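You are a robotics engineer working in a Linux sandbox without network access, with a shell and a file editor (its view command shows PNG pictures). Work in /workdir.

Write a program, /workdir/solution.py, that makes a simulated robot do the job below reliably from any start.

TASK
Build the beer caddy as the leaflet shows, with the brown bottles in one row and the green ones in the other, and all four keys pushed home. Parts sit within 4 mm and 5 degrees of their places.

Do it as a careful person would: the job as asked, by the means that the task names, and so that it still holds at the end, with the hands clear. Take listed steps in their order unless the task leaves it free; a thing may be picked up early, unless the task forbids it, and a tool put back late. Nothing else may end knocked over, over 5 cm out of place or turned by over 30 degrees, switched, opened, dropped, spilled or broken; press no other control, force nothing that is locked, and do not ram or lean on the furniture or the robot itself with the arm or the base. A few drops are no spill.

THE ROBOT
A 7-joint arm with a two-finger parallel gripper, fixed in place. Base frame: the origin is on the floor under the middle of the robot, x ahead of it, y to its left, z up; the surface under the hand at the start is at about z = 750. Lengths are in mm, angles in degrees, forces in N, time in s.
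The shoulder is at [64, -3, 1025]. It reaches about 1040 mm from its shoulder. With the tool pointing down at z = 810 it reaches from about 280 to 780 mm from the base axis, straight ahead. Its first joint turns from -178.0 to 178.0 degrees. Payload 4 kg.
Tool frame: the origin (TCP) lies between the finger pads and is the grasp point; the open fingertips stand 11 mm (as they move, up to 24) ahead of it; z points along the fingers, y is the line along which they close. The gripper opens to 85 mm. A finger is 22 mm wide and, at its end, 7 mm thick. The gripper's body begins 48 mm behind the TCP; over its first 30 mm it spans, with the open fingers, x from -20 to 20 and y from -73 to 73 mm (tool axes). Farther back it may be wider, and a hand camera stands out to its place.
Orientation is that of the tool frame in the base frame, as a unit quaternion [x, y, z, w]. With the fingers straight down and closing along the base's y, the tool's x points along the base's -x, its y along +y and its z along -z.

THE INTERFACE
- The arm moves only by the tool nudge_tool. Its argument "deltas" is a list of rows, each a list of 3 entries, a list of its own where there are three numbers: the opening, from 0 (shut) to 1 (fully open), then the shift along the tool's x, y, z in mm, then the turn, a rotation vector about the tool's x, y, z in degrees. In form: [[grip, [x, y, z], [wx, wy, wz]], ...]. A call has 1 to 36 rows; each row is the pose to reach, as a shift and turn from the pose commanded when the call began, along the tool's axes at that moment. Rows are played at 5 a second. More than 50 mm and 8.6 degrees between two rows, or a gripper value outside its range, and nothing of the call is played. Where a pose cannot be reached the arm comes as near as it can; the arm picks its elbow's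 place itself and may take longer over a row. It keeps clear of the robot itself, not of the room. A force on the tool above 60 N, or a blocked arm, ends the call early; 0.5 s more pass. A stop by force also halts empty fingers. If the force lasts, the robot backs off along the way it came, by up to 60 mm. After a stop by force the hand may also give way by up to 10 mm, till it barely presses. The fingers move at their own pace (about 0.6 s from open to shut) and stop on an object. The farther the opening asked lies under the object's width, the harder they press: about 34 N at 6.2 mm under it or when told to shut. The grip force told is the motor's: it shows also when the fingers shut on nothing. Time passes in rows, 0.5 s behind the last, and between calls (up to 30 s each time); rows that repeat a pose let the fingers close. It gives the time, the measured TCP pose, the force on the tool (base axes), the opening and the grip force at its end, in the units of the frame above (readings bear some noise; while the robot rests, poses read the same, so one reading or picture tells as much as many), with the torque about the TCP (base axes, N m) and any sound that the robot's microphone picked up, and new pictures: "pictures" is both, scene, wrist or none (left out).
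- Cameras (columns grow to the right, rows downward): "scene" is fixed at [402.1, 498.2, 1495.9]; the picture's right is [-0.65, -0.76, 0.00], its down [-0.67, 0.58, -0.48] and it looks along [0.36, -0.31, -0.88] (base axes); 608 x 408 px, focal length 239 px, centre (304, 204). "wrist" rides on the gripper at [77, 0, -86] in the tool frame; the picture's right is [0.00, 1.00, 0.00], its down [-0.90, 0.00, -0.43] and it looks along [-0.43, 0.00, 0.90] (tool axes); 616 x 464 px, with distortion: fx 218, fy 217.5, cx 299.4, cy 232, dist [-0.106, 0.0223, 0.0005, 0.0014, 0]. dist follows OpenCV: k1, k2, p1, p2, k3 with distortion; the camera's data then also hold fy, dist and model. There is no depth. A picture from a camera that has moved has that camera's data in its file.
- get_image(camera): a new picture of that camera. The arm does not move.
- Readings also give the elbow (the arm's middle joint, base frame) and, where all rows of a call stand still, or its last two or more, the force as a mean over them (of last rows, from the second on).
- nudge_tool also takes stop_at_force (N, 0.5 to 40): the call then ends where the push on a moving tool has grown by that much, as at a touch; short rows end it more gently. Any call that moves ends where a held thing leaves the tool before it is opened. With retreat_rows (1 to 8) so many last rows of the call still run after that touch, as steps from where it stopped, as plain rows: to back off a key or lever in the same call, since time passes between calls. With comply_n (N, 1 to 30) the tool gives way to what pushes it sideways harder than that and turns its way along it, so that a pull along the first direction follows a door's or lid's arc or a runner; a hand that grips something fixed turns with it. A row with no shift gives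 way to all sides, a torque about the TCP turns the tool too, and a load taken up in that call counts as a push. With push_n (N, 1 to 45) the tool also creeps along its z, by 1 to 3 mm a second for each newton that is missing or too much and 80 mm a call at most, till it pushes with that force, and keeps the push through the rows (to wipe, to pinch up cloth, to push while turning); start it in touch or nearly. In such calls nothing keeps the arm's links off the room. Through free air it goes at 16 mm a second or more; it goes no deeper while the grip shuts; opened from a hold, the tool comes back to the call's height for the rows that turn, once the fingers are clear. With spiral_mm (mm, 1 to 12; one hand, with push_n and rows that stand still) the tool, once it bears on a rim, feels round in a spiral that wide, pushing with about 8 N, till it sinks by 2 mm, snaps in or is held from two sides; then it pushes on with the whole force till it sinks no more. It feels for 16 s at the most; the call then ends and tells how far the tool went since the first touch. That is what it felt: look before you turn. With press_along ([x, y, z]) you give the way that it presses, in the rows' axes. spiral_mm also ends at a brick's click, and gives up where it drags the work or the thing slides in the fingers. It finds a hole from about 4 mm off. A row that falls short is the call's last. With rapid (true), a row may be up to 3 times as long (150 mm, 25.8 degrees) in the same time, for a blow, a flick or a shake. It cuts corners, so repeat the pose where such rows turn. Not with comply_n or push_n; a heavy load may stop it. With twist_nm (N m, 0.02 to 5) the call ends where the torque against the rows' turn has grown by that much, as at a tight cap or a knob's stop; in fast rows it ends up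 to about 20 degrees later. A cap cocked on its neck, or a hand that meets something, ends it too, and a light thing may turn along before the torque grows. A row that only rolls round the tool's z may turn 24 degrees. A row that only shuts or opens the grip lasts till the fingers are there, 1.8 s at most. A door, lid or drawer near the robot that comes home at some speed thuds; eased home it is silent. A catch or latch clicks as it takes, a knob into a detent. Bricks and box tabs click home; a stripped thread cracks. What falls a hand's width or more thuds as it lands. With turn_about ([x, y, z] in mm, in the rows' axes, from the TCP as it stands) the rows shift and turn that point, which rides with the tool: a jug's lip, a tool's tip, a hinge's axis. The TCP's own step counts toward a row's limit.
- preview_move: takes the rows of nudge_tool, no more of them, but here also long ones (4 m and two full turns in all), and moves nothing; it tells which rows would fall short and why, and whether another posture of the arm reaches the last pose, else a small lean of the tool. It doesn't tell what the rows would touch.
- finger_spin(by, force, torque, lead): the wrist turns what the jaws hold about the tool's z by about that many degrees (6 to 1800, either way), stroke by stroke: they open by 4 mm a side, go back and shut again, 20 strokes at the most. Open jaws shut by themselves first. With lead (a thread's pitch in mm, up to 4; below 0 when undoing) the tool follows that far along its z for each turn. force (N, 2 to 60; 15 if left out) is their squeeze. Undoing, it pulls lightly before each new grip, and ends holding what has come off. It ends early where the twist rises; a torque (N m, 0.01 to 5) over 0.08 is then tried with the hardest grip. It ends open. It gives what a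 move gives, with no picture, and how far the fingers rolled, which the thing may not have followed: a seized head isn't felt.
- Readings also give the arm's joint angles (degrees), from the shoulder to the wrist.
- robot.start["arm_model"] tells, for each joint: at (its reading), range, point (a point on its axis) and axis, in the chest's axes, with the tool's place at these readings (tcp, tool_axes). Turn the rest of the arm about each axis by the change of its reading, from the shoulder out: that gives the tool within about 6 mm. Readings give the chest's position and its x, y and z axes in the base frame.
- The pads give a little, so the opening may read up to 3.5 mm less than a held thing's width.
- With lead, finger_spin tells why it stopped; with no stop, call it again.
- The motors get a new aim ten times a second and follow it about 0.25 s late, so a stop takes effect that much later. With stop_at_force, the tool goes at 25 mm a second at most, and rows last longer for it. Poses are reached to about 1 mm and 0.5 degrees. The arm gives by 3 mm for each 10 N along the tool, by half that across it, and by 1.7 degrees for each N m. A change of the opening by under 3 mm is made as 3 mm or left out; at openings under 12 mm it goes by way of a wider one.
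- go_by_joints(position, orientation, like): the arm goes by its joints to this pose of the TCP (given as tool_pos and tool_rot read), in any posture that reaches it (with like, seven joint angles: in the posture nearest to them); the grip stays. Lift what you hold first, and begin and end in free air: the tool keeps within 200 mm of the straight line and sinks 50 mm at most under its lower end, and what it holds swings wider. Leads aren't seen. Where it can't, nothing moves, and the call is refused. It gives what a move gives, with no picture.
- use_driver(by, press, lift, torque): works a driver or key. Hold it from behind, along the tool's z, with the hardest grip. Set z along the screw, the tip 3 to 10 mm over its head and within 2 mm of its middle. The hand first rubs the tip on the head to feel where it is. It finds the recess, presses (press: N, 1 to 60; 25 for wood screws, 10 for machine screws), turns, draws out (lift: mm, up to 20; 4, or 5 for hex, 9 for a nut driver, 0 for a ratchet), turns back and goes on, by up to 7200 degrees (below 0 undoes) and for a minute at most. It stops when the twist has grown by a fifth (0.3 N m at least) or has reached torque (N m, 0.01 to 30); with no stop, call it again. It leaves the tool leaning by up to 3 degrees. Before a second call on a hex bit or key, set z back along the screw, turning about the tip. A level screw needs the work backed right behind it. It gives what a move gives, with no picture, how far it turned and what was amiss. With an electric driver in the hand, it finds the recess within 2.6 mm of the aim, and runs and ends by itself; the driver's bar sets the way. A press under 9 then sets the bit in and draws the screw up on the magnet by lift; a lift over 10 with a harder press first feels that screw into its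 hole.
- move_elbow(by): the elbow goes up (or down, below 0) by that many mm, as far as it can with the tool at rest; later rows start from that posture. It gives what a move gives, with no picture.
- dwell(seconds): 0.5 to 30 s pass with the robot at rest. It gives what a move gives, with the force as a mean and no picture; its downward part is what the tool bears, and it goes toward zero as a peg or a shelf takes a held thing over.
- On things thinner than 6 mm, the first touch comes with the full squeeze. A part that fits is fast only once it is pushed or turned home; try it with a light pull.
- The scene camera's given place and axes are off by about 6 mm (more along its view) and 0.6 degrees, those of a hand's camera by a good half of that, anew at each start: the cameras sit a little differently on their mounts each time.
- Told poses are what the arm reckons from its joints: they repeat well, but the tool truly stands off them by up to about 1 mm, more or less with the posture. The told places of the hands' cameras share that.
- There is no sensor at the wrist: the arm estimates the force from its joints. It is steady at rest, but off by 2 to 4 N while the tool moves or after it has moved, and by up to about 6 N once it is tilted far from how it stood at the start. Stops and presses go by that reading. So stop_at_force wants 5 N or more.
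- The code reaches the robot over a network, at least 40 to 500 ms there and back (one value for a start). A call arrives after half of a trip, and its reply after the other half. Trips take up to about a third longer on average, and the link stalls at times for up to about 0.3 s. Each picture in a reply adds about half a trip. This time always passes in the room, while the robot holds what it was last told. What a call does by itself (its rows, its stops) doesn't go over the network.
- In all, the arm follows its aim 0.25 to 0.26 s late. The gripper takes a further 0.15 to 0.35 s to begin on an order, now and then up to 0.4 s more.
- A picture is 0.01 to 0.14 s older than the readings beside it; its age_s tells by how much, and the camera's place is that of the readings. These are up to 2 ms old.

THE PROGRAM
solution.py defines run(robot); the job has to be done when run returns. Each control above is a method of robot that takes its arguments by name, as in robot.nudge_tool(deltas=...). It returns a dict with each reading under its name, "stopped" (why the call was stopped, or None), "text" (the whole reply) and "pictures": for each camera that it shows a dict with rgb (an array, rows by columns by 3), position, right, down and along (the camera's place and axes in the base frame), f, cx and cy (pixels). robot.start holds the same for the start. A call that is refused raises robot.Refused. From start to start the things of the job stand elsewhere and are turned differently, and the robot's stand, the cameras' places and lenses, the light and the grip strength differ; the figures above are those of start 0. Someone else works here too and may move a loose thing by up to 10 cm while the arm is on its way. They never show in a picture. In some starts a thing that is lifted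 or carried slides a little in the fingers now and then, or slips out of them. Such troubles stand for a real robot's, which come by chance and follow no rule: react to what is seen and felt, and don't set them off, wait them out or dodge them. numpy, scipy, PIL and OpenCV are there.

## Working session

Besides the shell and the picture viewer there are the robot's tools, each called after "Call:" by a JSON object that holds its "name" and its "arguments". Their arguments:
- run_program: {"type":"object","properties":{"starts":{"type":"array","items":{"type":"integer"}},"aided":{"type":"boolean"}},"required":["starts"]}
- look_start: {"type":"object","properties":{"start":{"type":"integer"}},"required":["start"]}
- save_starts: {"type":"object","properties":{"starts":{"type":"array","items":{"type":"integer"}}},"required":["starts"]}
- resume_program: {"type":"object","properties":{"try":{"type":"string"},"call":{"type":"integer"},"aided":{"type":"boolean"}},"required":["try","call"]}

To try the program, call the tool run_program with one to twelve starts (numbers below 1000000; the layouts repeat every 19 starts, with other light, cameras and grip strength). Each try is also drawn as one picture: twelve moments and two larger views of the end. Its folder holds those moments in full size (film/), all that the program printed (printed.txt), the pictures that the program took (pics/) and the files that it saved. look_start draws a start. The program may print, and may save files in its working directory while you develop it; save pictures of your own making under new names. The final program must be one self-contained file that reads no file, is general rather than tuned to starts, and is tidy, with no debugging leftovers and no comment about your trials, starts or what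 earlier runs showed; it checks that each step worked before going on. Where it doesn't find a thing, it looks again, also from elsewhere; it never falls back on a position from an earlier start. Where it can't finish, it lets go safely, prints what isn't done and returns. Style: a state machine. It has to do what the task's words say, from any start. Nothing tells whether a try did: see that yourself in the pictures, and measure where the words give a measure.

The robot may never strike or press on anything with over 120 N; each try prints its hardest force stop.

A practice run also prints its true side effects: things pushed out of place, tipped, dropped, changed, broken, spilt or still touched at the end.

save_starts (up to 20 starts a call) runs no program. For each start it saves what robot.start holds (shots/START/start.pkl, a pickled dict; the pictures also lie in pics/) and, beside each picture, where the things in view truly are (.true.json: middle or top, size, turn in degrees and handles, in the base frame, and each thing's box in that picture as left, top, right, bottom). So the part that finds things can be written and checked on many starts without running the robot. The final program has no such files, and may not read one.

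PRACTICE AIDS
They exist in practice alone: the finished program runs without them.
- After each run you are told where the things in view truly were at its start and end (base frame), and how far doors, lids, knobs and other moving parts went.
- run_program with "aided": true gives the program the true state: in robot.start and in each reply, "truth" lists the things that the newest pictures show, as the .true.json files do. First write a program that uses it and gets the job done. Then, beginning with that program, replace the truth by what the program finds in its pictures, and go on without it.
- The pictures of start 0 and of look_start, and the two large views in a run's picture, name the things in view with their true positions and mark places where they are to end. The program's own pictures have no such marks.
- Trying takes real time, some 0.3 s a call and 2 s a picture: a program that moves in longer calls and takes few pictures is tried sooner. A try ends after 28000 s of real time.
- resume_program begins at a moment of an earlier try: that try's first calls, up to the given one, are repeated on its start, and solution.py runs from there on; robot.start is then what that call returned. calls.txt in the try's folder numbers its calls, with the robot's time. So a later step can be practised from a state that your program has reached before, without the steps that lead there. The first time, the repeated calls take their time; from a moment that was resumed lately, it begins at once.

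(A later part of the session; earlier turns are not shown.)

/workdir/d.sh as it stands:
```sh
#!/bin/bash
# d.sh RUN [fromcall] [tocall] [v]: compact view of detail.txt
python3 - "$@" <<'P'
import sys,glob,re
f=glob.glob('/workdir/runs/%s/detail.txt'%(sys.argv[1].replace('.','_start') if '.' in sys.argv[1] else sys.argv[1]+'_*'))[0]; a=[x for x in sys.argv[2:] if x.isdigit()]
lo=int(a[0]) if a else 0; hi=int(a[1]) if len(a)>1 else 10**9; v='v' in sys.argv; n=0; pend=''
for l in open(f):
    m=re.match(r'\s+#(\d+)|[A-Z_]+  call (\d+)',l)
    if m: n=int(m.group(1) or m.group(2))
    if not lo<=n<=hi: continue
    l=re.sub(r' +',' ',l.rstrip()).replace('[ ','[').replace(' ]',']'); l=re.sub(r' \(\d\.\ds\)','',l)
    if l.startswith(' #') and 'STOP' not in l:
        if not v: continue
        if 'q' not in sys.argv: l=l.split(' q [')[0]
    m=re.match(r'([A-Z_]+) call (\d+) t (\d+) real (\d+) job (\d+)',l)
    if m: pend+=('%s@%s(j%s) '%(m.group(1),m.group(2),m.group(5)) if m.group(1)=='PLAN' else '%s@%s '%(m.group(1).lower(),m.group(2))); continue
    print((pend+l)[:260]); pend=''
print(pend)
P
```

Call:
{"name": "run_program", "arguments": {"starts": [19,20,21,22,23,26,28,29,30,31,33,35], "aided": true}}

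```text
start 19: the program ran to its end; ended at 2901 s after 1178 calls; force stops 0; side effects: none; picture: runs/026_start19/film.png
truly, at the start (base frame, mm): caddy floor middle [512.0, 131.0, 763.0], turned 25.0 degrees; caddy end middle [528.0, -337.0, 892.0], turned -95.0 degrees; caddy side middle [536.0, -250.0, 798.0], turned -5.0 degrees; short divider middle [468.0, -111.0, 788.0], turned -95.0 degrees; caddy end middle [532.0, -294.0, 892.0], turned -95.0 degrees; caddy side middle [540.0, -206.0, 798.0], turned -5.0 degrees; short divider middle [627.0, -125.0, 788.0], turned -95.0 degrees; long divider middle [544.0, -162.0, 790.0], turned -5.0 degrees; caddy handle middle [528.0, 378.0, 778.0], turned 1.0 degrees; wedge key middle [545.0, 341.0, 780.0], turned 67.0 degrees; wedge key middle [439.0, 284.0, 772.0], turned -126.0 degrees; wedge key middle [448.0, 329.0, 780.0], turned 47.0 degrees; wedge key middle [717.0, 402.0, 772.0], turned -33.0 degrees; amber ale bottle middle [447.0, 447.0, 853.0], turned -144.0 degrees; amber ale bottle middle [527.0, 447.0, 853.0], turned -89.0 degrees; amber ale bottle middle [632.0, 448.0, 853.0], turned -89.0 degrees
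truly, at the end (base frame, mm): caddy floor middle [519.0, 90.0, 763.0], turned 79.0 degrees; caddy end middle [500.0, -10.0, 884.0], turned -101.0 degrees; caddy side middle [586.0, 78.0, 825.0], turned -101.0 degrees; short divider middle [513.0, 58.0, 806.0], turned -101.0 degrees; caddy end middle [538.0, 191.0, 884.0], turned -101.0 degrees; caddy side middle [452.0, 103.0, 825.0], turned -101.0 degrees; short divider middle [525.0, 123.0, 806.0], turned -101.0 degrees; long divider middle [519.0, 91.0, 803.0], turned 79.0 degrees; caddy handle middle [530.0, 380.0, 781.0], turned 1.0 degrees; wedge key middle [545.0, 341.0, 780.0], turned 67.0 degrees; wedge key middle [541.0, 205.0, 776.0], turned 79.0 degrees; wedge key middle [717.0, 402.0, 772.0], turned -33.0 degrees; amber ale bottle middle [499.0, 163.0, 871.0], turned 180.0 degrees; amber ale bottle middle [474.0, 33.0, 871.0], turned -160.0 degrees; amber ale bottle middle [488.0, 96.0, 871.0], turned -115.0 degrees; pale ale bottle middle [564.0, 150.0, 871.0], turned -153.0 degrees
Trouble: the part is stuck
Trouble: the part is stuck
Trouble: the part does not go in
Trouble: the part does not go in
Trouble: the part does not go in
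Trouble: the part is stuck
Trouble: the part is stuck
Trouble: the part is stuck
Trouble: the part is stuck
Trouble: the part is stuck
Trouble: the part is stuck
Trouble: the arm was stopped on its way
Trouble: the handle is not where it was
Trouble: the handle is not where it was
Trouble: the handle is not where it was
Trouble: the handle is not where it was
Trouble: the handle is not where it was
Trouble: the handle is not where it was
Trouble: the handle is not where it was
Trouble: the handle is not where it was
Trouble: the handle is not where it was
Trouble: the handle is not where it was
Trouble: the handle is not where it was
Not done: handle into one end, handle into the other end, handle key, handle key
END job 15 calls 1178 t 2901 real 4417

start 20: the program ran to its end; ended at 1775 s after 740 calls; force stops 0; side effects: none; picture: runs/026_start20/film.png
truly, at the start (base frame, mm): caddy floor middle [518.0, -25.0, 763.0], turned -30.0 degrees; caddy end middle [488.0, -414.0, 892.0], turned -85.0 degrees; caddy side middle [480.0, -327.0, 798.0], turned 5.0 degrees; short divider middle [390.0, -201.0, 788.0], turned -85.0 degrees; caddy end middle [484.0, -370.0, 892.0], turned -85.0 degrees; caddy side middle [477.0, -283.0, 798.0], turned 5.0 degrees; short divider middle [549.0, -188.0, 788.0], turned -85.0 degrees; long divider middle [473.0, -239.0, 790.0], turned 5.0 degrees; caddy handle middle [502.0, 276.0, 778.0], turned -1.0 degrees; wedge key middle [573.0, 316.0, 780.0], turned 153.0 degrees; wedge key middle [335.0, 255.0, 772.0], turned 88.0 degrees; wedge key middle [572.0, 163.0, 757.0], turned -53.0 degrees; wedge key middle [621.0, 170.0, 772.0], turned -37.0 degrees; amber ale bottle middle [407.0, 338.0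, 853.0], turned -73.0 degrees; amber ale bottle middle [503.0, 345.0, 853.0], turned -91.0 degrees; amber ale bottle middle [639.0, 344.0, 853.0], turned 72.0 degrees
truly, at the end (base frame, mm): caddy floor middle [420.0, 8.0, 763.0], turned -88.0 degrees; caddy end middle [424.0, -94.0, 884.0], turned -88.0 degrees; caddy side middle [353.0, 6.0, 825.0], turned 92.0 degrees; short divider middle [422.0, -25.0, 806.0], turned -89.0 degrees; caddy end middle [418.0, 109.0, 884.0], turned -88.0 degrees; caddy side middle [489.0, 10.0, 825.0], turned 92.0 degrees; short divider middle [420.0, 41.0, 806.0], turned -88.0 degrees; long divider middle [421.0, 8.0, 803.0], turned 92.0 degrees; caddy handle middle [420.0, 9.0, 996.0], turned 92.0 degrees; wedge key middle [424.0, -107.0, 1004.0], turned -89.0 degrees; wedge key middle [424.0, -108.0, 776.0], turned -88.0 degrees; wedge key middle [417.0, 124.0, 1004.0], turned -88.0 degrees; amber ale bottle middle [390.0, -58.0, 871.0], turned -117.0 degrees; amber ale bottle middle [386.0, 73.0, 871.0], turned -119.0 degrees; amber ale bottle middle [388.0, 7.0, 871.0], turned 40.0 degrees; pale ale bottle middle [451.0, 74.0, 871.0], turned -135.0 degrees
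Trouble: the part does not go in
Trouble: the part is stuck
END job 19 calls 740 t 1775 real 3246

start 21: the program ran to its end; ended at 1735 s after 705 calls; force stops 0; side effects: none; picture: runs/026_start21/film.png
truly, at the start (base frame, mm): caddy floor middle [513.0, -92.0, 763.0], turned 36.0 degrees; caddy end middle [505.0, -488.0, 892.0], turned -88.0 degrees; caddy side middle [502.0, -400.0, 798.0], turned 2.0 degrees; short divider middle [418.0, -271.0, 788.0], turned -88.0 degrees; caddy end middle [504.0, -444.0, 892.0], turned -88.0 degrees; caddy side middle [501.0, -356.0, 798.0], turned 2.0 degrees; short divider middle [577.0, -265.0, 788.0], turned -88.0 degrees; long divider middle [499.0, -312.0, 790.0], turned 2.0 degrees; caddy handle middle [480.0, 221.0, 778.0], turned 0.0 degrees; wedge key middle [564.0, 115.0, 761.0], turned 20.0 degrees; wedge key middle [398.0, 186.0, 780.0], turned 94.0 degrees; wedge key middle [520.0, 167.0, 782.0], turned -90.0 degrees; wedge key middle [637.0, 116.0, 772.0], turned 5.0 degrees; amber ale bottle middle [375.0, 290.0, 853.0], turned -90.0 degrees; amber ale bottle middle [480.0, 290.0, 853.0], turned -90.0 degrees; amber ale bottle middle [762.0, 295.0, 777.0], turned 84.0 degrees
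truly, at the end (base frame, mm): caddy floor middle [446.0, -55.0, 763.0], turned 90.0 degrees; caddy end middle [446.0, -157.0, 884.0], turned -90.0 degrees; caddy side middle [513.0, -54.0, 825.0], turned 90.0 degrees; caddy end middle [445.0, 48.0, 884.0], turned -90.0 degrees; caddy side middle [378.0, -55.0, 825.0], turned 90.0 degrees; caddy handle middle [446.0, -55.0, 996.0], turned 90.0 degrees; wedge key middle [445.0, 61.0, 1004.0], turned -90.0 degrees; wedge key middle [446.0, -170.0, 1004.0], turned 91.0 degrees; wedge key middle [446.0, -170.0, 776.0], turned -90.0 degrees; amber ale bottle middle [412.0, 12.0, 871.0], turned -133.0 degrees; amber ale bottle middle [413.0, -120.0, 871.0], turned -134.0 degrees; amber ale bottle middle [415.0, -55.0, 871.0], turned 1.0 degrees; pale ale bottle middle [480.0, -119.0, 871.0], turned 46.0 degrees; pale ale bottle middle [479.0, 11.0, 871.0], turned -135.0 degrees; pale ale bottle middle [480.0, -54.0, 871.0], turned -37.0 degrees
END job 19 calls 705 t 1734 real 3121

start 22: the program ran to its end; ended at 2912 s after 995 calls; force stops 0; side effects: none; picture: runs/026_start22/film.png
truly, at the start (base frame, mm): caddy floor middle [611.0, 6.0, 763.0], turned -172.0 degrees; caddy end middle [563.0, -405.0, 892.0], turned -96.0 degrees; caddy side middle [571.0, -317.0, 798.0], turned -6.0 degrees; short divider middle [505.0, -178.0, 788.0], turned -96.0 degrees; caddy end middle [567.0, -361.0, 892.0], turned -96.0 degrees; caddy side middle [576.0, -274.0, 798.0], turned -6.0 degrees; short divider middle [664.0, -194.0, 788.0], turned -96.0 degrees; long divider middle [580.0, -230.0, 790.0], turned -6.0 degrees; caddy handle middle [580.0, 279.0, 778.0], turned -2.0 degrees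; wedge key middle [588.0, 207.0, 780.0], turned -179.0 degrees; wedge key middle [483.0, 161.0, 757.0], turned 117.0 degrees; wedge key middle [658.0, 200.0, 769.0], turned 72.0 degrees; wedge key middle [732.0, 198.0, 780.0], turned -82.0 degrees; amber ale bottle middle [478.0, 352.0, 853.0], turned -92.0 degrees; amber ale bottle middle [604.0, 338.0, 853.0], turned -96.0 degrees; amber ale bottle middle [704.0, 352.0, 853.0], turned -39.0 degrees
truly, at the end (base frame, mm): caddy floor middle [545.0, 22.0, 763.0], turned -100.0 degrees; caddy end middle [527.0, -78.0, 884.0], turned -100.0 degrees; caddy side middle [611.0, 11.0, 825.0], turned 80.0 degrees; short divider middle [550.0, 55.0, 806.0], turned -100.0 degrees; caddy end middle [562.0, 122.0, 884.0], turned -100.0 degrees; caddy side middle [478.0, 33.0, 825.0], turned -100.0 degrees; short divider middle [539.0, -10.0, 806.0], turned -100.0 degrees; long divider middle [544.0, 23.0, 803.0], turned -100.0 degrees; caddy handle middle [545.0, 26.0, 996.0], turned 80.0 degrees; wedge key middle [525.0, -92.0, 776.0], turned -100.0 degrees; wedge key middle [519.0, -119.0, 773.0], turned -100.0 degrees; wedge key middle [658.0, 200.0, 769.0], turned 72.0 degrees; amber ale bottle middle [523.0, 93.0, 871.0], turned -132.0 degrees; amber ale bottle middle [501.0, -36.0, 871.0], turned -150.0 degrees; amber ale bottle middle [511.0, 28.0, 871.0], turned -48.0 degrees; pale ale bottle middle [590.0, 82.0, 871.0], turned -51.0 degrees
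Trouble: the key has slid too far in the fingers
Trouble: the part does not go in
Trouble: the part does not go in
Trouble: the part does not go in
Trouble: the part does not go in
Trouble: the part does not go in
Trouble: the part does not go in
Trouble: the part does not go in
Trouble: the part does not go in
Trouble: there is no free way
Trouble: there is no free way
Trouble: there is no free way
Not done: handle key, handle key
END job 17 calls 995 t 2912 real 4514

start 23: the program ran to its end; ended at 1349 s after 577 calls; force stops 0; side effects: none; picture: runs/026_start23/film.png
truly, at the start (base frame, mm): caddy floor middle [527.0, -99.0, 763.0], turned 92.0 degrees; caddy end middle [481.0, -526.0, 892.0], turned -88.0 degrees; caddy side middle [479.0, -438.0, 798.0], turned 2.0 degrees; short divider middle [395.0, -308.0, 788.0], turned -88.0 degrees; caddy end middle [480.0, -482.0, 892.0], turned -88.0 degrees; caddy side middle [477.0, -394.0, 798.0], turned 2.0 degrees; short divider middle [555.0, -304.0, 788.0], turned -88.0 degrees; long divider middle [476.0, -350.0, 790.0], turned 2.0 degrees; caddy handle middle [473.0, 183.0, 778.0], turned 0.0 degrees; wedge key middle [353.0, 129.0, 782.0], turned -90.0 degrees; wedge key middle [550.0, 248.0, 780.0], turned -172.0 degrees; wedge key middle [395.0, 103.0, 780.0], turned 107.0 degrees; wedge key middle [659.0, 149.0, 772.0], turned -94.0 degrees; amber ale bottle middle [328.0, 256.0, 853.0], turned 160.0 degrees; amber ale bottle middle [473.0, 252.0, 853.0], turned -90.0 degrees; amber ale bottle middle [551.0, 110.0, 853.0], turned -54.0 degrees
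truly, at the end (base frame, mm): caddy floor middle [421.0, -94.0, 763.0], turned 90.0 degrees; caddy end middle [421.0, -196.0, 884.0], turned -90.0 degrees; caddy side middle [488.0, -93.0, 825.0], turned 90.0 degrees; caddy end middle [421.0, 9.0, 884.0], turned -90.0 degrees; caddy side middle [354.0, -94.0, 825.0], turned 90.0 degrees; long divider middle [421.0, -94.0, 803.0], turned 90.0 degrees; caddy handle middle [421.0, -94.0, 996.0], turned 90.0 degrees; wedge key middle [420.0, 22.0, 1004.0], turned -90.0 degrees; wedge key middle [421.0, -210.0, 1004.0], turned 90.0 degrees; wedge key middle [421.0, -210.0, 776.0], turned 90.0 degrees; wedge key middle [420.0, 22.0, 776.0], turned -89.0 degrees; amber ale bottle middle [390.0, -93.0, 871.0], turned 85.0 degrees; amber ale bottle middle [388.0, -160.0, 871.0], turned -135.0 degrees; amber ale bottle middle [388.0, -29.0, 871.0], turned -84.0 degrees; pale ale bottle middle [455.0, -93.0, 871.0], turned -135.0 degrees; pale ale bottle middle [456.0, -160.0, 871.0], turned -150.0 degrees
END job 19 calls 577 t 1349 real 2692

start 26: the program ran to its end; ended at 1576 s after 669 calls; force stops 0; side effects: none; picture: runs/026_start26/film.png
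truly, at the start (base frame, mm): caddy floor middle [591.0, -41.0, 763.0], turned 17.0 degrees; caddy end middle [517.0, -470.0, 892.0], turned -91.0 degrees; caddy side middle [519.0, -382.0, 798.0], turned -1.0 degrees; short divider middle [442.0, -248.0, 788.0], turned -91.0 degrees; caddy end middle [518.0, -426.0, 892.0], turned -91.0 degrees; caddy side middle [520.0, -338.0, 798.0], turned -1.0 degrees; short divider middle [602.0, -251.0, 788.0], turned -91.0 degrees; long divider middle [521.0, -294.0, 790.0], turned -1.0 degrees; caddy handle middle [530.0, 221.0, 778.0], turned 0.0 degrees; wedge key middle [361.0, 299.0, 772.0], turned -136.0 degrees; wedge key middle [373.0, 107.0, 757.0], turned 77.0 degrees; wedge key middle [605.0, 131.0, 762.0], turned 57.0 degrees; wedge key middle [708.0, 169.0, 772.0], turned -81.0 degrees; amber ale bottle middle [425.0, 290.0, 853.0], turned -90.0 degrees; amber ale bottle middle [450.0, 156.0, 853.0], turned -142.0 degrees; amber ale bottle middle [635.0, 290.0, 853.0], turned -90.0 degrees
truly, at the end (base frame, mm): caddy floor middle [494.0, -45.0, 763.0], turned -90.0 degrees; caddy end middle [494.0, 57.0, 884.0], turned -90.0 degrees; caddy side middle [426.0, -45.0, 825.0], turned 90.0 degrees; short divider middle [494.0, -13.0, 806.0], turned -91.0 degrees; caddy end middle [494.0, -148.0, 884.0], turned -90.0 degrees; caddy side middle [561.0, -45.0, 825.0], turned 90.0 degrees; short divider middle [493.0, -79.0, 806.0], turned -90.0 degrees; long divider middle [493.0, -46.0, 803.0], turned 90.0 degrees; caddy handle middle [493.0, -46.0, 996.0], turned 90.0 degrees; wedge key middle [494.0, 70.0, 776.0], turned 90.0 degrees; wedge key middle [493.0, -162.0, 1004.0], turned 90.0 degrees; wedge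 key middle [494.0, 70.0, 1004.0], turned -90.0 degrees; wedge key middle [493.0, -162.0, 776.0], turned -90.0 degrees; amber ale bottle middle [526.0, -112.0, 871.0], turned -149.0 degrees; amber ale bottle middle [527.0, 19.0, 871.0], turned -157.0 degrees; amber ale bottle middle [528.0, -47.0, 871.0], turned -136.0 degrees
END job 19 calls 669 t 1576 real 2974

start 28: the program ran to its end; ended at 1513 s after 596 calls; force stops 0; side effects: none; picture: runs/026_start28/film.png
truly, at the start (base frame, mm): caddy floor middle [519.0, 65.0, 763.0], turned 152.0 degrees; caddy end middle [496.0, -386.0, 892.0], turned -89.0 degrees; caddy side middle [494.0, -298.0, 798.0], turned 1.0 degrees; short divider middle [411.0, -168.0, 788.0], turned -89.0 degrees; caddy end middle [495.0, -342.0, 892.0], turned -89.0 degrees; caddy side middle [493.0, -254.0, 798.0], turned 1.0 degrees; short divider middle [571.0, -164.0, 788.0], turned -89.0 degrees; long divider middle [492.0, -210.0, 790.0], turned 1.0 degrees; caddy handle middle [479.0, 315.0, 778.0], turned 0.0 degrees; wedge key middle [517.0, 239.0, 782.0], turned -139.0 degrees; wedge key middle [554.0, 247.0, 780.0], turned 1.0 degrees; wedge key middle [651.0, 395.0, 772.0], turned -54.0 degrees; wedge key middle [690.0, 316.0, 772.0], turned 50.0 degrees; amber ale bottle middle [350.0, 395.0, 853.0], turned 100.0 degrees; amber ale bottle middle [460.0, 392.0, 853.0], turned -154.0 degrees; amber ale bottle middle [584.0, 384.0, 853.0], turned -90.0 degrees
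truly, at the end (base frame, mm): caddy floor middle [445.0, 41.0, 763.0], turned 91.0 degrees; caddy end middle [447.0, -61.0, 884.0], turned -89.0 degrees; caddy side middle [377.0, 39.0, 825.0], turned 91.0 degrees; caddy end middle [442.0, 143.0, 884.0], turned -89.0 degrees; caddy side middle [512.0, 42.0, 825.0], turned 91.0 degrees; short divider middle [444.0, 73.0, 806.0], turned -89.0 degrees; caddy handle middle [444.0, 40.0, 996.0], turned -89.0 degrees; wedge key middle [447.0, -76.0, 1004.0], turned 91.0 degrees; wedge key middle [447.0, -75.0, 776.0], turned -89.0 degrees; wedge key middle [442.0, 156.0, 1004.0], turned 91.0 degrees; amber ale bottle middle [410.0, 105.0, 871.0], turned 57.0 degrees; amber ale bottle middle [411.0, -25.0, 871.0], turned 163.0 degrees; amber ale bottle middle [413.0, 39.0, 871.0], turned -119.0 degrees; pale ale bottle middle [480.0, -23.0, 871.0], turned 31.0 degrees; pale ale bottle middle [477.0, 108.0, 871.0], turned -119.0 degrees; pale ale bottle middle [477.0, 40.0, 871.0], turned 110.0 degrees
END job 19 calls 596 t 1513 real 2849

start 29: the program ran to its end; ended at 1890 s after 788 calls; force stops 0; side effects: none; picture: runs/026_start29/film.png
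truly, at the start (base frame, mm): caddy floor middle [372.0, -136.0, 763.0], turned 3.0 degrees; caddy end middle [409.0, -520.0, 892.0], turned -103.0 degrees; caddy side middle [428.0, -434.0, 798.0], turned -13.0 degrees; short divider middle [379.0, -287.0, 788.0], turned -103.0 degrees; caddy end middle [418.0, -477.0, 892.0], turned -103.0 degrees; caddy side middle [438.0, -391.0, 798.0], turned -13.0 degrees; short divider middle [535.0, -323.0, 788.0], turned -103.0 degrees; long divider middle [447.0, -348.0, 790.0], turned -13.0 degrees; caddy handle middle [430.0, 171.0, 778.0], turned 0.0 degrees; wedge key middle [429.0, 97.0, 780.0], turned 159.0 degrees; wedge key middle [257.0, 244.0, 772.0], turned 3.0 degrees; wedge key middle [507.0, 129.0, 780.0], turned 129.0 degrees; wedge key middle [628.0, 131.0, 772.0], turned -153.0 degrees; amber ale bottle middle [325.0, 240.0, 853.0], turned -90.0 degrees; amber ale bottle middle [430.0, 240.0, 853.0], turned -90.0 degrees; amber ale bottle middle [555.0, 235.0, 853.0], turned -94.0 degrees
truly, at the end (base frame, mm): caddy floor middle [521.0, -97.0, 763.0], turned 90.0 degrees; caddy end middle [521.0, -198.0, 884.0], turned -90.0 degrees; caddy side middle [588.0, -96.0, 825.0], turned 90.0 degrees; short divider middle [521.0, -130.0, 806.0], turned -89.0 degrees; caddy end middle [520.0, 6.0, 884.0], turned -90.0 degrees; caddy side middle [453.0, -97.0, 825.0], turned 90.0 degrees; short divider middle [520.0, -63.0, 806.0], turned -90.0 degrees; long divider middle [520.0, -97.0, 803.0], turned -90.0 degrees; caddy handle middle [520.0, -96.0, 996.0], turned 90.0 degrees; wedge key middle [520.0, 20.0, 776.0], turned 90.0 degrees; wedge key middle [521.0, -212.0, 776.0], turned 90.0 degrees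; wedge key middle [521.0, -212.0, 1004.0], turned -90.0 degrees; wedge key middle [519.0, 20.0, 1004.0], turned -90.0 degrees; amber ale bottle middle [487.0, -30.0, 871.0], turned -134.0 degrees; amber ale bottle middle [488.0, -161.0, 871.0], turned -134.0 degrees; amber ale bottle middle [487.0, -96.0, 871.0], turned -120.0 degrees
Trouble: the key has slid too far in the fingers
Trouble: the hand touched something
END job 19 calls 788 t 1890 real 3340

start 30: the program ran to its end; ended at 2311 s after 950 calls; force stops 0; side effects: caddy key0 on the floor; picture: runs/026_start30/film.png
truly, at the start (base frame, mm): caddy floor middle [490.0, -80.0, 763.0], turned 5.0 degrees; caddy end middle [502.0, -519.0, 892.0], turned -87.0 degrees; caddy side middle [497.0, -432.0, 798.0], turned 3.0 degrees; short divider middle [409.0, -304.0, 788.0], turned -87.0 degrees; caddy end middle [499.0, -475.0, 892.0], turned -87.0 degrees; caddy side middle [494.0, -388.0, 798.0], turned 3.0 degrees; short divider middle [569.0, -295.0, 788.0], turned -87.0 degrees; long divider middle [492.0, -344.0, 790.0], turned 3.0 degrees; caddy handle middle [480.0, 171.0, 778.0], turned 0.0 degrees; wedge key middle [280.0, 254.0, 757.0], turned -20.0 degrees; wedge key middle [440.0, 117.0, 782.0], turned -90.0 degrees; wedge key middle [313.0, 158.0, 772.0], turned 91.0 degrees; wedge key middle [668.0, 184.0, 772.0], turned -152.0 degrees; amber ale bottle middle [560.0, 99.0, 853.0], turned 47.0 degrees; amber ale bottle middle [464.0, 239.0, 853.0], turned 127.0 degrees; amber ale bottle middle [585.0, 240.0, 853.0], turned -90.0 degrees
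truly, at the end (base frame, mm): caddy floor middle [420.0, -94.0, 763.0], turned -90.0 degrees; caddy end middle [421.0, 9.0, 884.0], turned -90.0 degrees; caddy side middle [352.0, -93.0, 825.0], turned 90.0 degrees; caddy end middle [419.0, -194.0, 884.0], turned -90.0 degrees; caddy side middle [487.0, -93.0, 825.0], turned 90.0 degrees; long divider middle [420.0, -93.0, 803.0], turned 90.0 degrees; caddy handle middle [420.0, -88.0, 996.0], turned 90.0 degrees; wedge key middle [420.0, -204.0, 1004.0], turned 90.0 degrees; wedge key middle [419.0, -210.0, 776.0], turned 90.0 degrees; wedge key middle [421.0, 22.0, 776.0], turned -91.0 degrees; amber ale bottle middle [452.0, -28.0, 871.0], turned 32.0 degrees; amber ale bottle middle [453.0, -160.0, 871.0], turned 81.0 degrees; amber ale bottle middle [453.0, -94.0, 871.0], turned -118.0 degrees; pale ale bottle middle [385.0, -159.0, 871.0], turned 84.0 degrees; pale ale bottle middle [387.0, -29.0, 871.0], turned -28.0 degrees; pale ale bottle middle [389.0, -93.0, 871.0], turned 49.0 degrees
Trouble: the part is stuck
Trouble: the part does not go in
Trouble: the part does not go in
Trouble: the part does not go in
Trouble: the part does not go in
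Trouble: no way to take a key
Trouble: no way to take a key
Trouble: no way to take a key
Trouble: no way to take a key
Trouble: no way to take a key
Trouble: no way to take a key
Trouble: no way to take a key
Trouble: no way to take a key
Not done: handle key
END job 18 calls 950 t 2311 real 3961

start 31: the program ran to its end; ended at 1230 s after 458 calls; force stops 0; side effects: none; picture: runs/026_start31/film.png
truly, at the start (base frame, mm): caddy floor middle [575.0, -36.0, 763.0], turned 1.0 degrees; caddy end middle [515.0, -487.0, 892.0], turned -90.0 degrees; caddy side middle [515.0, -399.0, 798.0], turned 0.0 degrees; short divider middle [435.0, -267.0, 788.0], turned -90.0 degrees; caddy end middle [515.0, -443.0, 892.0], turned -90.0 degrees; caddy side middle [515.0, -355.0, 798.0], turned 0.0 degrees; short divider middle [595.0, -267.0, 788.0], turned -90.0 degrees; long divider middle [515.0, -311.0, 790.0], turned 0.0 degrees; caddy handle middle [512.0, 226.0, 778.0], turned -5.0 degrees; wedge key middle [505.0, 173.0, 780.0], turned -122.0 degrees; wedge key middle [417.0, 114.0, 757.0], turned 44.0 degrees; wedge key middle [604.0, 179.0, 780.0], turned -62.0 degrees; wedge key middle [747.0, 141.0, 772.0], turned 140.0 degrees; amber ale bottle middle [397.0, 299.0, 853.0], turned 28.0 degrees; amber ale bottle middle [517.0, 295.0, 853.0], turned -95.0 degrees; amber ale bottle middle [634.0, 281.0, 853.0], turned -35.0 degrees
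truly, at the end (base frame, mm): caddy floor middle [522.0, -60.0, 763.0], turned -90.0 degrees; caddy end middle [523.0, 42.0, 884.0], turned -90.0 degrees; caddy side middle [515.0, -399.0, 798.0], turned 0.0 degrees; short divider middle [435.0, -267.0, 788.0], turned -90.0 degrees; caddy end middle [521.0, -162.0, 884.0], turned -90.0 degrees; caddy side middle [515.0, -355.0, 798.0], turned 0.0 degrees; short divider middle [595.0, -267.0, 788.0], turned -90.0 degrees; long divider middle [515.0, -311.0, 790.0], turned 0.0 degrees; caddy handle middle [512.0, 226.0, 778.0], turned -5.0 degrees; wedge key middle [382.0, 551.0, 772.0], turned -35.0 degrees; wedge key middle [456.0, 550.0, 757.0], turned 5.0 degrees; wedge key middle [578.0, 181.0, 769.0], turned -129.0 degrees; wedge key middle [747.0, 141.0, 772.0], turned 140.0 degrees; amber ale bottle middle [397.0, 299.0, 853.0], turned 28.0 degrees; amber ale bottle middle [517.0, 295.0, 853.0], turned -95.0 degrees; amber ale bottle middle [634.0, 281.0, 853.0], turned -35.0 degrees
Trouble: the key is not where it was
Trouble: the hand touched something
Trouble: the hand touched something
Trouble: the key is not where it was
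Trouble: no way to take a key
Trouble: no way to take a key
Trouble: no way to take a key
Trouble: no way to take a key
Trouble: no way to take a key
Trouble: no way to take a key
Trouble: no way to take a key
Trouble: no way to take a key
Not done: floor key, floor key, side, side, long divider, short divider, short divider, brown bottle, brown bottle, brown bottle, green bottle, green bottle, green bottle, handle into one end, handle into the other end, handle key, handle key
END job 2 calls 458 t 1229 real 2403

start 33: the program ran to its end; ended at 783 s after 362 calls; force stops 0; side effects: caddy floor on the floor; caddy end0 on the floor; caddy end1 on the floor; caddy key1 on the floor; picture: runs/026_start33/film.png
truly, at the start (base frame, mm): caddy floor middle [548.0, 17.0, 763.0], turned 92.0 degrees; caddy end middle [566.0, -422.0, 892.0], turned -85.0 degrees; caddy side middle [559.0, -334.0, 798.0], turned 5.0 degrees; short divider middle [469.0, -209.0, 788.0], turned -85.0 degrees; caddy end middle [562.0, -378.0, 892.0], turned -85.0 degrees; caddy side middle [555.0, -290.0, 798.0], turned 5.0 degrees; short divider middle [628.0, -196.0, 788.0], turned -85.0 degrees; long divider middle [552.0, -247.0, 790.0], turned 5.0 degrees; caddy handle middle [530.0, 271.0, 778.0], turned 0.0 degrees; wedge key middle [400.0, 175.0, 762.0], turned 6.0 degrees; wedge key middle [451.0, 200.0, 780.0], turned -137.0 degrees; wedge key middle [532.0, 208.0, 780.0], turned -170.0 degrees; wedge key middle [717.0, 221.0, 757.0], turned -22.0 degrees; amber ale bottle middle [385.0, 355.0, 853.0], turned 81.0 degrees; amber ale bottle middle [530.0, 340.0, 853.0], turned -90.0 degrees; amber ale bottle middle [635.0, 340.0, 853.0], turned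 -90.0 degrees
truly, at the end (base frame, mm): caddy side middle [562.0, -334.0, 798.0], turned 5.0 degrees; short divider middle [469.0, -209.0, 788.0], turned -85.0 degrees; short divider middle [628.0, -196.0, 788.0], turned -85.0 degrees; long divider middle [552.0, -247.0, 790.0], turned 5.0 degrees; caddy handle middle [530.0, 271.0, 778.0], turned 0.0 degrees; wedge key middle [400.0, 175.0, 762.0], turned 6.0 degrees; wedge key middle [717.0, 221.0, 757.0], turned -22.0 degrees; amber ale bottle middle [385.0, 355.0, 853.0], turned 81.0 degrees; amber ale bottle middle [530.0, 340.0, 853.0], turned -90.0 degrees; amber ale bottle middle [635.0, 340.0, 853.0], turned -90.0 degrees; pale ale bottle middle [425.0, 427.0, 853.0], turned -90.0 degrees; pale ale bottle middle [530.0, 427.0, 853.0], turned -90.0 degrees; pale ale bottle middle [667.0, 423.0, 853.0], turned 125.0 degrees
Trouble: the part is stuck
Trouble: the caddy is not where it was
Trouble: the arm was stopped on its way
Trouble: the arm was stopped on its way
Trouble: the arm was stopped on its way
Trouble: the caddy is not to be seen
Trouble: the caddy is not to be seen
Trouble: the caddy is not to be seen
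Trouble: the caddy is not to be seen
Trouble: the caddy is not to be seen
Trouble: the caddy is not to be seen
Trouble: the caddy is not to be seen
Not done: side, side, long divider, short divider, short divider, brown bottle, brown bottle, brown bottle, green bottle, green bottle, green bottle, handle into one end, handle into the other end, handle key, handle key
END job 4 calls 362 t 783 real 1708

start 35: the program ran to its end; ended at 1946 s after 706 calls; force stops 0; side effects: none; picture: runs/026_start35/film.png
truly, at the start (base frame, mm): caddy floor middle [606.0, -30.0, 763.0], turned 24.0 degrees; caddy end middle [611.0, -452.0, 892.0], turned -85.0 degrees; caddy side middle [604.0, -365.0, 798.0], turned 5.0 degrees; short divider middle [513.0, -240.0, 788.0], turned -85.0 degrees; caddy end middle [607.0, -409.0, 892.0], turned -85.0 degrees; caddy side middle [600.0, -321.0, 798.0], turned 5.0 degrees; short divider middle [672.0, -226.0, 788.0], turned -85.0 degrees; long divider middle [596.0, -277.0, 790.0], turned 5.0 degrees; caddy handle middle [580.0, 230.0, 778.0], turned -3.0 degrees; wedge key middle [392.0, 172.0, 757.0], turned 17.0 degrees; wedge key middle [535.0, 156.0, 782.0], turned 117.0 degrees; wedge key middle [584.0, 192.0, 780.0], turned 172.0 degrees; wedge key middle [722.0, 126.0, 772.0], turned 90.0 degrees; amber ale bottle middle [478.0, 304.0, 853.0], turned -93.0 degrees; amber ale bottle middle [618.0, 285.0, 853.0], turned -1.0 degrees; amber ale bottle middle [688.0, 293.0, 853.0], turned -93.0 degrees
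truly, at the end (base frame, mm): caddy floor middle [492.0, -28.0, 763.0], turned -90.0 degrees; caddy end middle [491.0, 74.0, 884.0], turned -89.0 degrees; caddy side middle [425.0, -29.0, 825.0], turned 90.0 degrees; short divider middle [493.0, -61.0, 806.0], turned -89.0 degrees; caddy end middle [493.0, -130.0, 884.0], turned -89.0 degrees; caddy side middle [560.0, -27.0, 825.0], turned 91.0 degrees; short divider middle [492.0, 5.0, 806.0], turned -90.0 degrees; long divider middle [492.0, -28.0, 803.0], turned 90.0 degrees; caddy handle middle [580.0, 230.0, 778.0], turned -3.0 degrees; wedge key middle [392.0, 172.0, 757.0], turned 17.0 degrees; wedge key middle [491.0, 88.0, 776.0], turned -90.0 degrees; wedge key middle [584.0, 192.0, 780.0], turned 172.0 degrees; wedge key middle [493.0, -143.0, 776.0], turned 90.0 degrees; amber ale bottle middle [527.0, -92.0, 871.0], turned -138.0 degrees; amber ale bottle middle [524.0, 37.0, 871.0], turned -15.0 degrees; amber ale bottle middle [526.0, -27.0, 871.0], turned -122.0 degrees
Trouble: the green bottle is not where it was
Trouble: the green bottle is not where it was
Trouble: the green bottle is not where it was
Trouble: the green bottle is not where it was
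Trouble: the green bottle is not where it was
Trouble: the green bottle is not where it was
Trouble: the green bottle is not where it was
Trouble: the green bottle is not where it was
Trouble: the green bottle is not where it was
Trouble: the green bottle is not where it was
Trouble: the green bottle is not where it was
Trouble: the green bottle is not where it was
Not done: green bottle, green bottle, handle into one end, handle into the other end, handle key, handle key
END job 13 calls 706 t 1946 real 3386
```

```bash
cd /workdir; ./d.sh 026.33 | awk '/PLAN@[0-9]+\(j[34]\)/{p=1} p' | cut -c1-210 | head -50
```

```text
PLAN@146(j3)  plan set down the key: key at [451.4 200.5 780.] tilt 0 g100 -> [680. 75. 750.] (14.2s)
inspect@146  [41] key pic 151 score 1.00 at [451.2 200.2 780.] z [0. 0. 100.] T-est [-0.3 -0.1 0.] yaw 1.7 tilt 0/0.0
pick@151  [42] refit pic 154 key d [0.6 0. 0.5] sh 0.90 n 56 T-est [-0.7 0.3 0.] yaw 1.2 tilt 0/0.0
carry@159  [44] slide pic 163 still sh 0.96 n 23 T-est [0.5 -0.3 -0.3] yaw 0.5 tilt 0/0.1
approach@163 align@164  [45] slide pic 165 SLID [-0.9 1.5 0.3] sh 1.00 n 23 T-est [0.6 -1.1 1.9] yaw 0.5 tilt 0/0.4
 [46] hold pic 165 xzp [-0.7 -0.4 0.1] cad [-1.8 -0.9 0. 0.3 0.] sh 0.75 n 18 sup 0.88 T-est [0.5 -1.7 1.5] yaw 0.5 tilt 0/0.5 | T-est [1.6 -0.5 -0.]
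insert@165  touch beyond 1.1
release@169 PLAN@171(j3)  plan floor key: key at [680.1 75.3 772.] tilt 0 g8 -> [-115.4 0. 4.]
inspect@171  [47] key pic 177 score 0.90 at [682. 75.4 772.] z [0. 0. 100.] T-est [-0.3 1. 0.] yaw -0.8 tilt 0/0.0
 plan floor key: key at [682. 75.4 772.] tilt 0 g8 -> [-115.4 0. 4.]
pick@177  [48] refit pic 180 key d [-0.2 0.7 -0.2] sh 0.79 n 62 T-est [-1. 0.9 0.] yaw -0.6 tilt 0/0.0
carry@185  [50] slide pic 188 still sh 0.90 n 48 T-est [0.3 0.6 0.4] yaw -0.2 tilt 0/0.2
approach@188 align@189  [51] slide pic 190 still sh 0.83 n 48 T-est [0.3 0. -0.3] yaw -0.1 tilt 0/0.3
 [52] hold pic 190 xzp [0.2 0.4 0.1] cad [-0.4 -2.2 0.3 0.2 0.] sh 0.77 n 37 sup 0.87 T-est [0.2 -0.3 0.3] yaw -0.1 tilt 0/0.3 | T-est [0.2 0.8 -0.3]
insert@190  touch beyond 0.5
release@196 verify@198  [53] seat pic 199 d [-0.3 -0.2 -0.5 0. -0.2 -0.1] cad [-0.3 0.4 -0. 0.4 0.] sh 0.90 n 47 err 0.15 T-est [-0.1 -1.1 0.5] yaw -0.6 tilt 0/0.2
PLAN@199(j4)  plan side: side at [555.9 -290.2 798.] tilt 0 g0 -> [0. 67.5 35.]
inspect@199 pick@199  [54] refit pic 203 side d [0. 0. -0.1] sh 0.99 n 133 T-est [-0.8 0.3 0.] yaw 0.6 tilt 0/0.0
carry@208  [56] slide pic 210 still sh 0.89 n 67 T-est [0.6 -0.1 0.4] yaw 0.5 tilt 1/0.7
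 [57] slide pic 212 still sh 0.75 n 67 T-est [1. 0.5 0.3] yaw 0.4 tilt 0/0.4
approach@212 align@213  [58] slide pic 214 still sh 0.91 n 67 T-est [0.7 0.6 -0.] yaw 0.4 tilt 0/0.1
 [59] hold pic 214 xzp [-0. 0.4 -0.1] cad [-0.4 0.3 0.3 -0. 0.] sh 0.82 n 59 sup 0.82 T-est [0.6 0. 0.5] yaw 0.5 tilt 0/0.2 | T-est [0.9 0.2 -0.3]
insert@214  #220 STOP stopped in row 5: the force on the tool changed by as much a [0.2 -0.6 -2.6]
TROUBLE the part is stuck
recover@220 carry@221  UNEXPECTED caddy floor [491.0, -28.0, 829.0] yaw 93.0 tilt 16 off 75
 UNEXPECTED caddy end [499.0, -102.0, 975.0] yaw -88.0 tilt 12 off 94
 UNEXPECTED caddy end [489.0, 110.0, 915.0] yaw -87.0 tilt 19 off 42
 UNEXPECTED caddy side [426.0, -12.0, 932.0] yaw 92.0 tilt 8 off 10
 UNEXPECTED wedge key [496.0, -136.0, 874.0] yaw -88.0 tilt 12 off 40
 UNEXPECTED wedge key [486.0, 88.0, 809.0] yaw -87.0 tilt 19 off 49
 [60] slide pic 222 SLID [1.3 3.5 -5.7] sh 0.64 n 67 T-est [1.7 -2. 0.] yaw 0.3 tilt 8/5.5
 UNEXPECTED caddy floor [491.0, -16.0, 835.0] yaw 93.0 tilt 11 off 78
 UNEXPECTED caddy end [500.0, -103.0, 974.0] yaw -88.0 tilt 7 off 92
 UNEXPECTED caddy end [491.0, 114.0, 933.0] yaw -87.0 tilt 14 off 57
 UNEXPECTED wedge key [496.0, -128.0, 870.0] yaw -88.0 tilt 7 off 36
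 UNEXPECTED wedge key [486.0, 101.0, 826.0] yaw -87.0 tilt 14 off 58
 [61] slide pic 224 still sh 0.68 n 67 T-est [1.2 -2.2 -0.2] yaw 0.3 tilt 3/0.2
approach@224 align@225  UNEXPECTED caddy floor [513.0, -14.0, 809.0] yaw 93.0 tilt 10 off 47
 UNEXPECTED caddy end [522.0, -102.0, 948.0] yaw -88.0 tilt 6 off 64
 UNEXPECTED caddy end [512.0, 115.0, 908.0] yaw -87.0 tilt 13 off 30
 UNEXPECTED wedge key [518.0, -127.0, 843.0] yaw -88.0 tilt 7 off 46
 UNEXPECTED wedge key [508.0, 103.0, 802.0] yaw -87.0 tilt 13 off 28
 [62] slide pic 226 still sh 0.68 n 67 T-est [1.2 -1.6 -0.2] yaw 0.3 tilt 2/0.3
 [63] hold pic 226 xzp [-0. 0.4 -0.2] cad [0.4 -2.8 0.1 -0.2 0.] sh 0.95 n 72 sup 0.25 T-est [1. -1. 0.4] yaw -0.1 tilt 2/0.1 | T-est [-9.4 8.2 45.9]
TROUBLE the caddy is not where it was
recover@226 carry@227  UNEXPECTED caddy floor [490.0, -16.0, 834.0] yaw 92.0 tilt 11 off 77
 UNEXPECTED caddy end [499.0, -103.0, 973.0] yaw -88.0 tilt 7 off 92
 UNEXPECTED caddy end [491.0, 113.0, 933.0] yaw -88.0 tilt 14 off 57
 UNEXPECTED wedge key [495.0, -128.0, 869.0] yaw -88.0 tilt 7 off 37
 [64] slide pic 228 still sh 0.59 n 67 T-est [1.3 -1.3 -0.1] yaw 0.8 tilt 3/0.2
```

```bash
cd /workdir; ./d.sh 026.19 | awk '/PLAN@[0-9]+\(j15\)/{p=1} p' | cut -c1-200 | head -48
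```

```text
PLAN@913(j15)  plan handle into one end: handle at [527.5 378.3 778.] tilt 0 g3 -> [-102. 0. 238.1]
inspect@913 pick@913  [260] refit pic 916 handle d [0.2 0.1 0.2] sh 0.83 n 220 T-est [0.3 -0.5 0.] yaw -0.2 tilt 0/0.0
carry@921  #922 STOP stopped in row 9: the held thing left the tool; the commande {'heard': 'thud'} [0.3 0.7 0.9]
TROUBLE the arm was stopped on its way
recover@922 rise@924 survey@924  UNEXPECTED caddy handle [530.0, 380.0, 781.0] yaw 1.0 tilt 90 off 4
 [262] panel pic 940 (array([528.7, 382.6, 778.]), 'T-est [1.3 -2.7 3.] yaw -0.3 tilt 90/0.0')
 [263] key pic 940 score 0.79 at [543.5 341. 780.] z [0. 0. 100.] T-est [0.6 -1.4 0.] yaw -0.1 tilt 0/0.0
 [264] key pic 940 score 0.54 at [715.8 402.9 772.] z [0. 0. 100.] T-est [-1.5 0.2 0.] yaw -1.9 tilt 0/0.0
 [265] key pic 940 score 0.67 at [485.9 -11. 757.] z [-100. 0. 0.] T-est [-19. -13.2 9.7] yaw -17.7 tilt 0/90.0
 [266] stock pic 940 ['handl 528,382 t0', 'key 543,340 t0', 'key 485,-10 t90'] (10.9s)
PLAN@940(j15)  plan handle into one end: handle at [528.7 382.6 778.] tilt 0 g3 -> [-102. 0. 238.1]
inspect@940 pick@940  UNEXPECTED wedge key [717.0, 402.0, 772.0] yaw -33.0 tilt 0 off 184
 [267] refit pic 945 handle d [1. -0.1 0.1] sh 0.43 n 114 T-est [0.2 -2.6 3.] yaw -0.5 tilt 90/0.0
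TROUBLE the handle is not where it was
recover@945 rise@946 survey@946  [268] panel pic 963 (array([527.8, 382.7, 778.]), 'T-est [2.1 -2.8 3.] yaw -0.5 tilt 90/0.0')
 [269] key pic 963 score 0.80 at [543.5 340.8 780.] z [0. 0. 100.] T-est [0.8 -1.3 0.] yaw 1.1 tilt 0/0.0
 [270] key pic 963 score 0.52 at [715.7 403. 772.] z [0. 0. 100.] T-est [-1.6 0.2 0.] yaw -1.6 tilt 0/0.0
 [271] key pic 963 score 0.59 at [495.6 -21.4 772.] z [0. 0. 100.] T-est [-1.3 -1.6 4.] yaw -0.1 tilt 0/0.0
 [272] stock pic 963 ['handl 527,382 t0', 'key 543,340 t0', 'key 715,403 t0'] (13.0s)
PLAN@963(j15)  plan handle into one end: handle at [527.8 382.7 778.] tilt 0 g3 -> [-102. 0. 238.1]
inspect@963 pick@963  [273] refit pic 968 handle d [1.6 0. -0.] sh 0.45 n 118 T-est [0.4 -2.8 3.] yaw -0.5 tilt 90/0.0
TROUBLE the handle is not where it was
recover@968 rise@969 survey@969  [274] panel pic 986 (array([528.5, 382.8, 778.]), 'T-est [1.5 -2.8 3.] yaw -0.5 tilt 90/0.0')
 [275] key pic 986 score 0.80 at [543.5 341. 780.] z [0. 0. 100.] T-est [0.6 -1.4 0.] yaw 1.1 tilt 0/0.0
 [276] key pic 986 score 0.51 at [715.6 402.9 772.] z [0. 0. 100.] T-est [-1.6 -0. 0.] yaw -1.4 tilt 0/0.0
 [277] key pic 986 score 0.56 at [496.2 -22. 772.] z [0. 0. 100.] T-est [-0.8 -1.1 4.] yaw 3.0 tilt 0/0.0
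 [278] stock pic 986 ['handl 528,382 t0', 'key 543,341 t0', 'key 715,402 t0'] (11.8s)
PLAN@986(j15)  plan handle into one end: handle at [528.5 382.8 778.] tilt 0 g3 -> [-102. 0. 238.1]
inspect@986 pick@986  [279] refit pic 991 handle d [1.2 -0.2 -0.] sh 0.48 n 128 T-est [0.3 -2.6 3.] yaw -0.5 tilt 90/0.0
TROUBLE the handle is not where it was
recover@991 rise@992 survey@992  [280] panel pic 1009 (array([528.7, 382.6, 778.]), 'T-est [1.2 -2.6 3.] yaw -0.3 tilt 90/0.0')
 [281] key pic 1009 score 0.56 at [715.9 402.9 772.] z [0. 0. 100.] T-est [-1.4 0.2 0.] yaw -2.2 tilt 0/0.0
 [282] key pic 1009 score 0.81 at [543.5 341.2 780.] z [0. 0. 100.] T-est [0.4 -1.4 0.] yaw 0.5 tilt 0/0.0
 [283] key pic 1009 score 0.55 at [485. -13.6 761.] z [0. 100. 0.] T-est [-10.7 15. 10.7] yaw -17.9 tilt 0/90.0
 [284] stock pic 1009 ['handl 528,382 t0', 'key 543,341 t0', 'key 715,402 t0']
PLAN@1009(j15)  plan handle into one end: handle at [528.7 382.6 778.] tilt 0 g3 -> [-102. 0. 238.1]
inspect@1009 pick@1009  [285] refit pic 1014 handle d [0.6 -0. 0.1] sh 0.44 n 116 T-est [0.6 -2.6 3.] yaw -0.5 tilt 90/0.0
TROUBLE the handle is not where it was
recover@1014 rise@1015 survey@1015  [286] panel pic 1032 (array([528.7, 382.6, 778.]), 'T-est [1.2 -2.7 3.] yaw -0.3 tilt 90/0.0')
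 [287] key pic 1032 score 0.79 at [543.6 341. 780.] z [0. 0. 100.] T-est [0.5 -1.3 0.] yaw 0.7 tilt 0/0.0
 [288] key pic 1032 score 0.52 at [715.8 402.9 772.] z [0. 0. 100.] T-est [-1.5 0.2 0.] yaw -2.8 tilt 0/0.0
 [289] key pic 1032 score 0.52 at [495.5 -21.4 772.] z [0. 0. 100.] T-est [-1.3 -1.8 4.] yaw -1.1 tilt 0/0.0
 [290] stock pic 1032 ['handl 528,382 t0', 'key 543,341 t0', 'key 715,402 t0']
PLAN@1032(j15)  plan handle into one end: handle at [528.7 382.6 778.] tilt 0 g3 -> [-102. 0. 238.1]
inspect@1032 pick@1032  [291] refit pic 1037 handle d [0.7 -0.2 0.1] sh 0.48 n 127 T-est [0.5 -2.5 3.] yaw -0.4 tilt 90/0.0
TROUBLE the handle is not where it was
recover@1037 rise@1038 survey@1038  [292] panel pic 1055 (array([528.1, 382.4, 778.]), 'T-est [1.9 -2.5 3.] yaw -0.3 tilt 90/0.0')
 [293] key pic 1055 score 0.81 at [543.6 341.1 780.] z [0. 0. 100.] T-est [0.4 -1.4 0.] yaw -0.9 tilt 0/0.0
```

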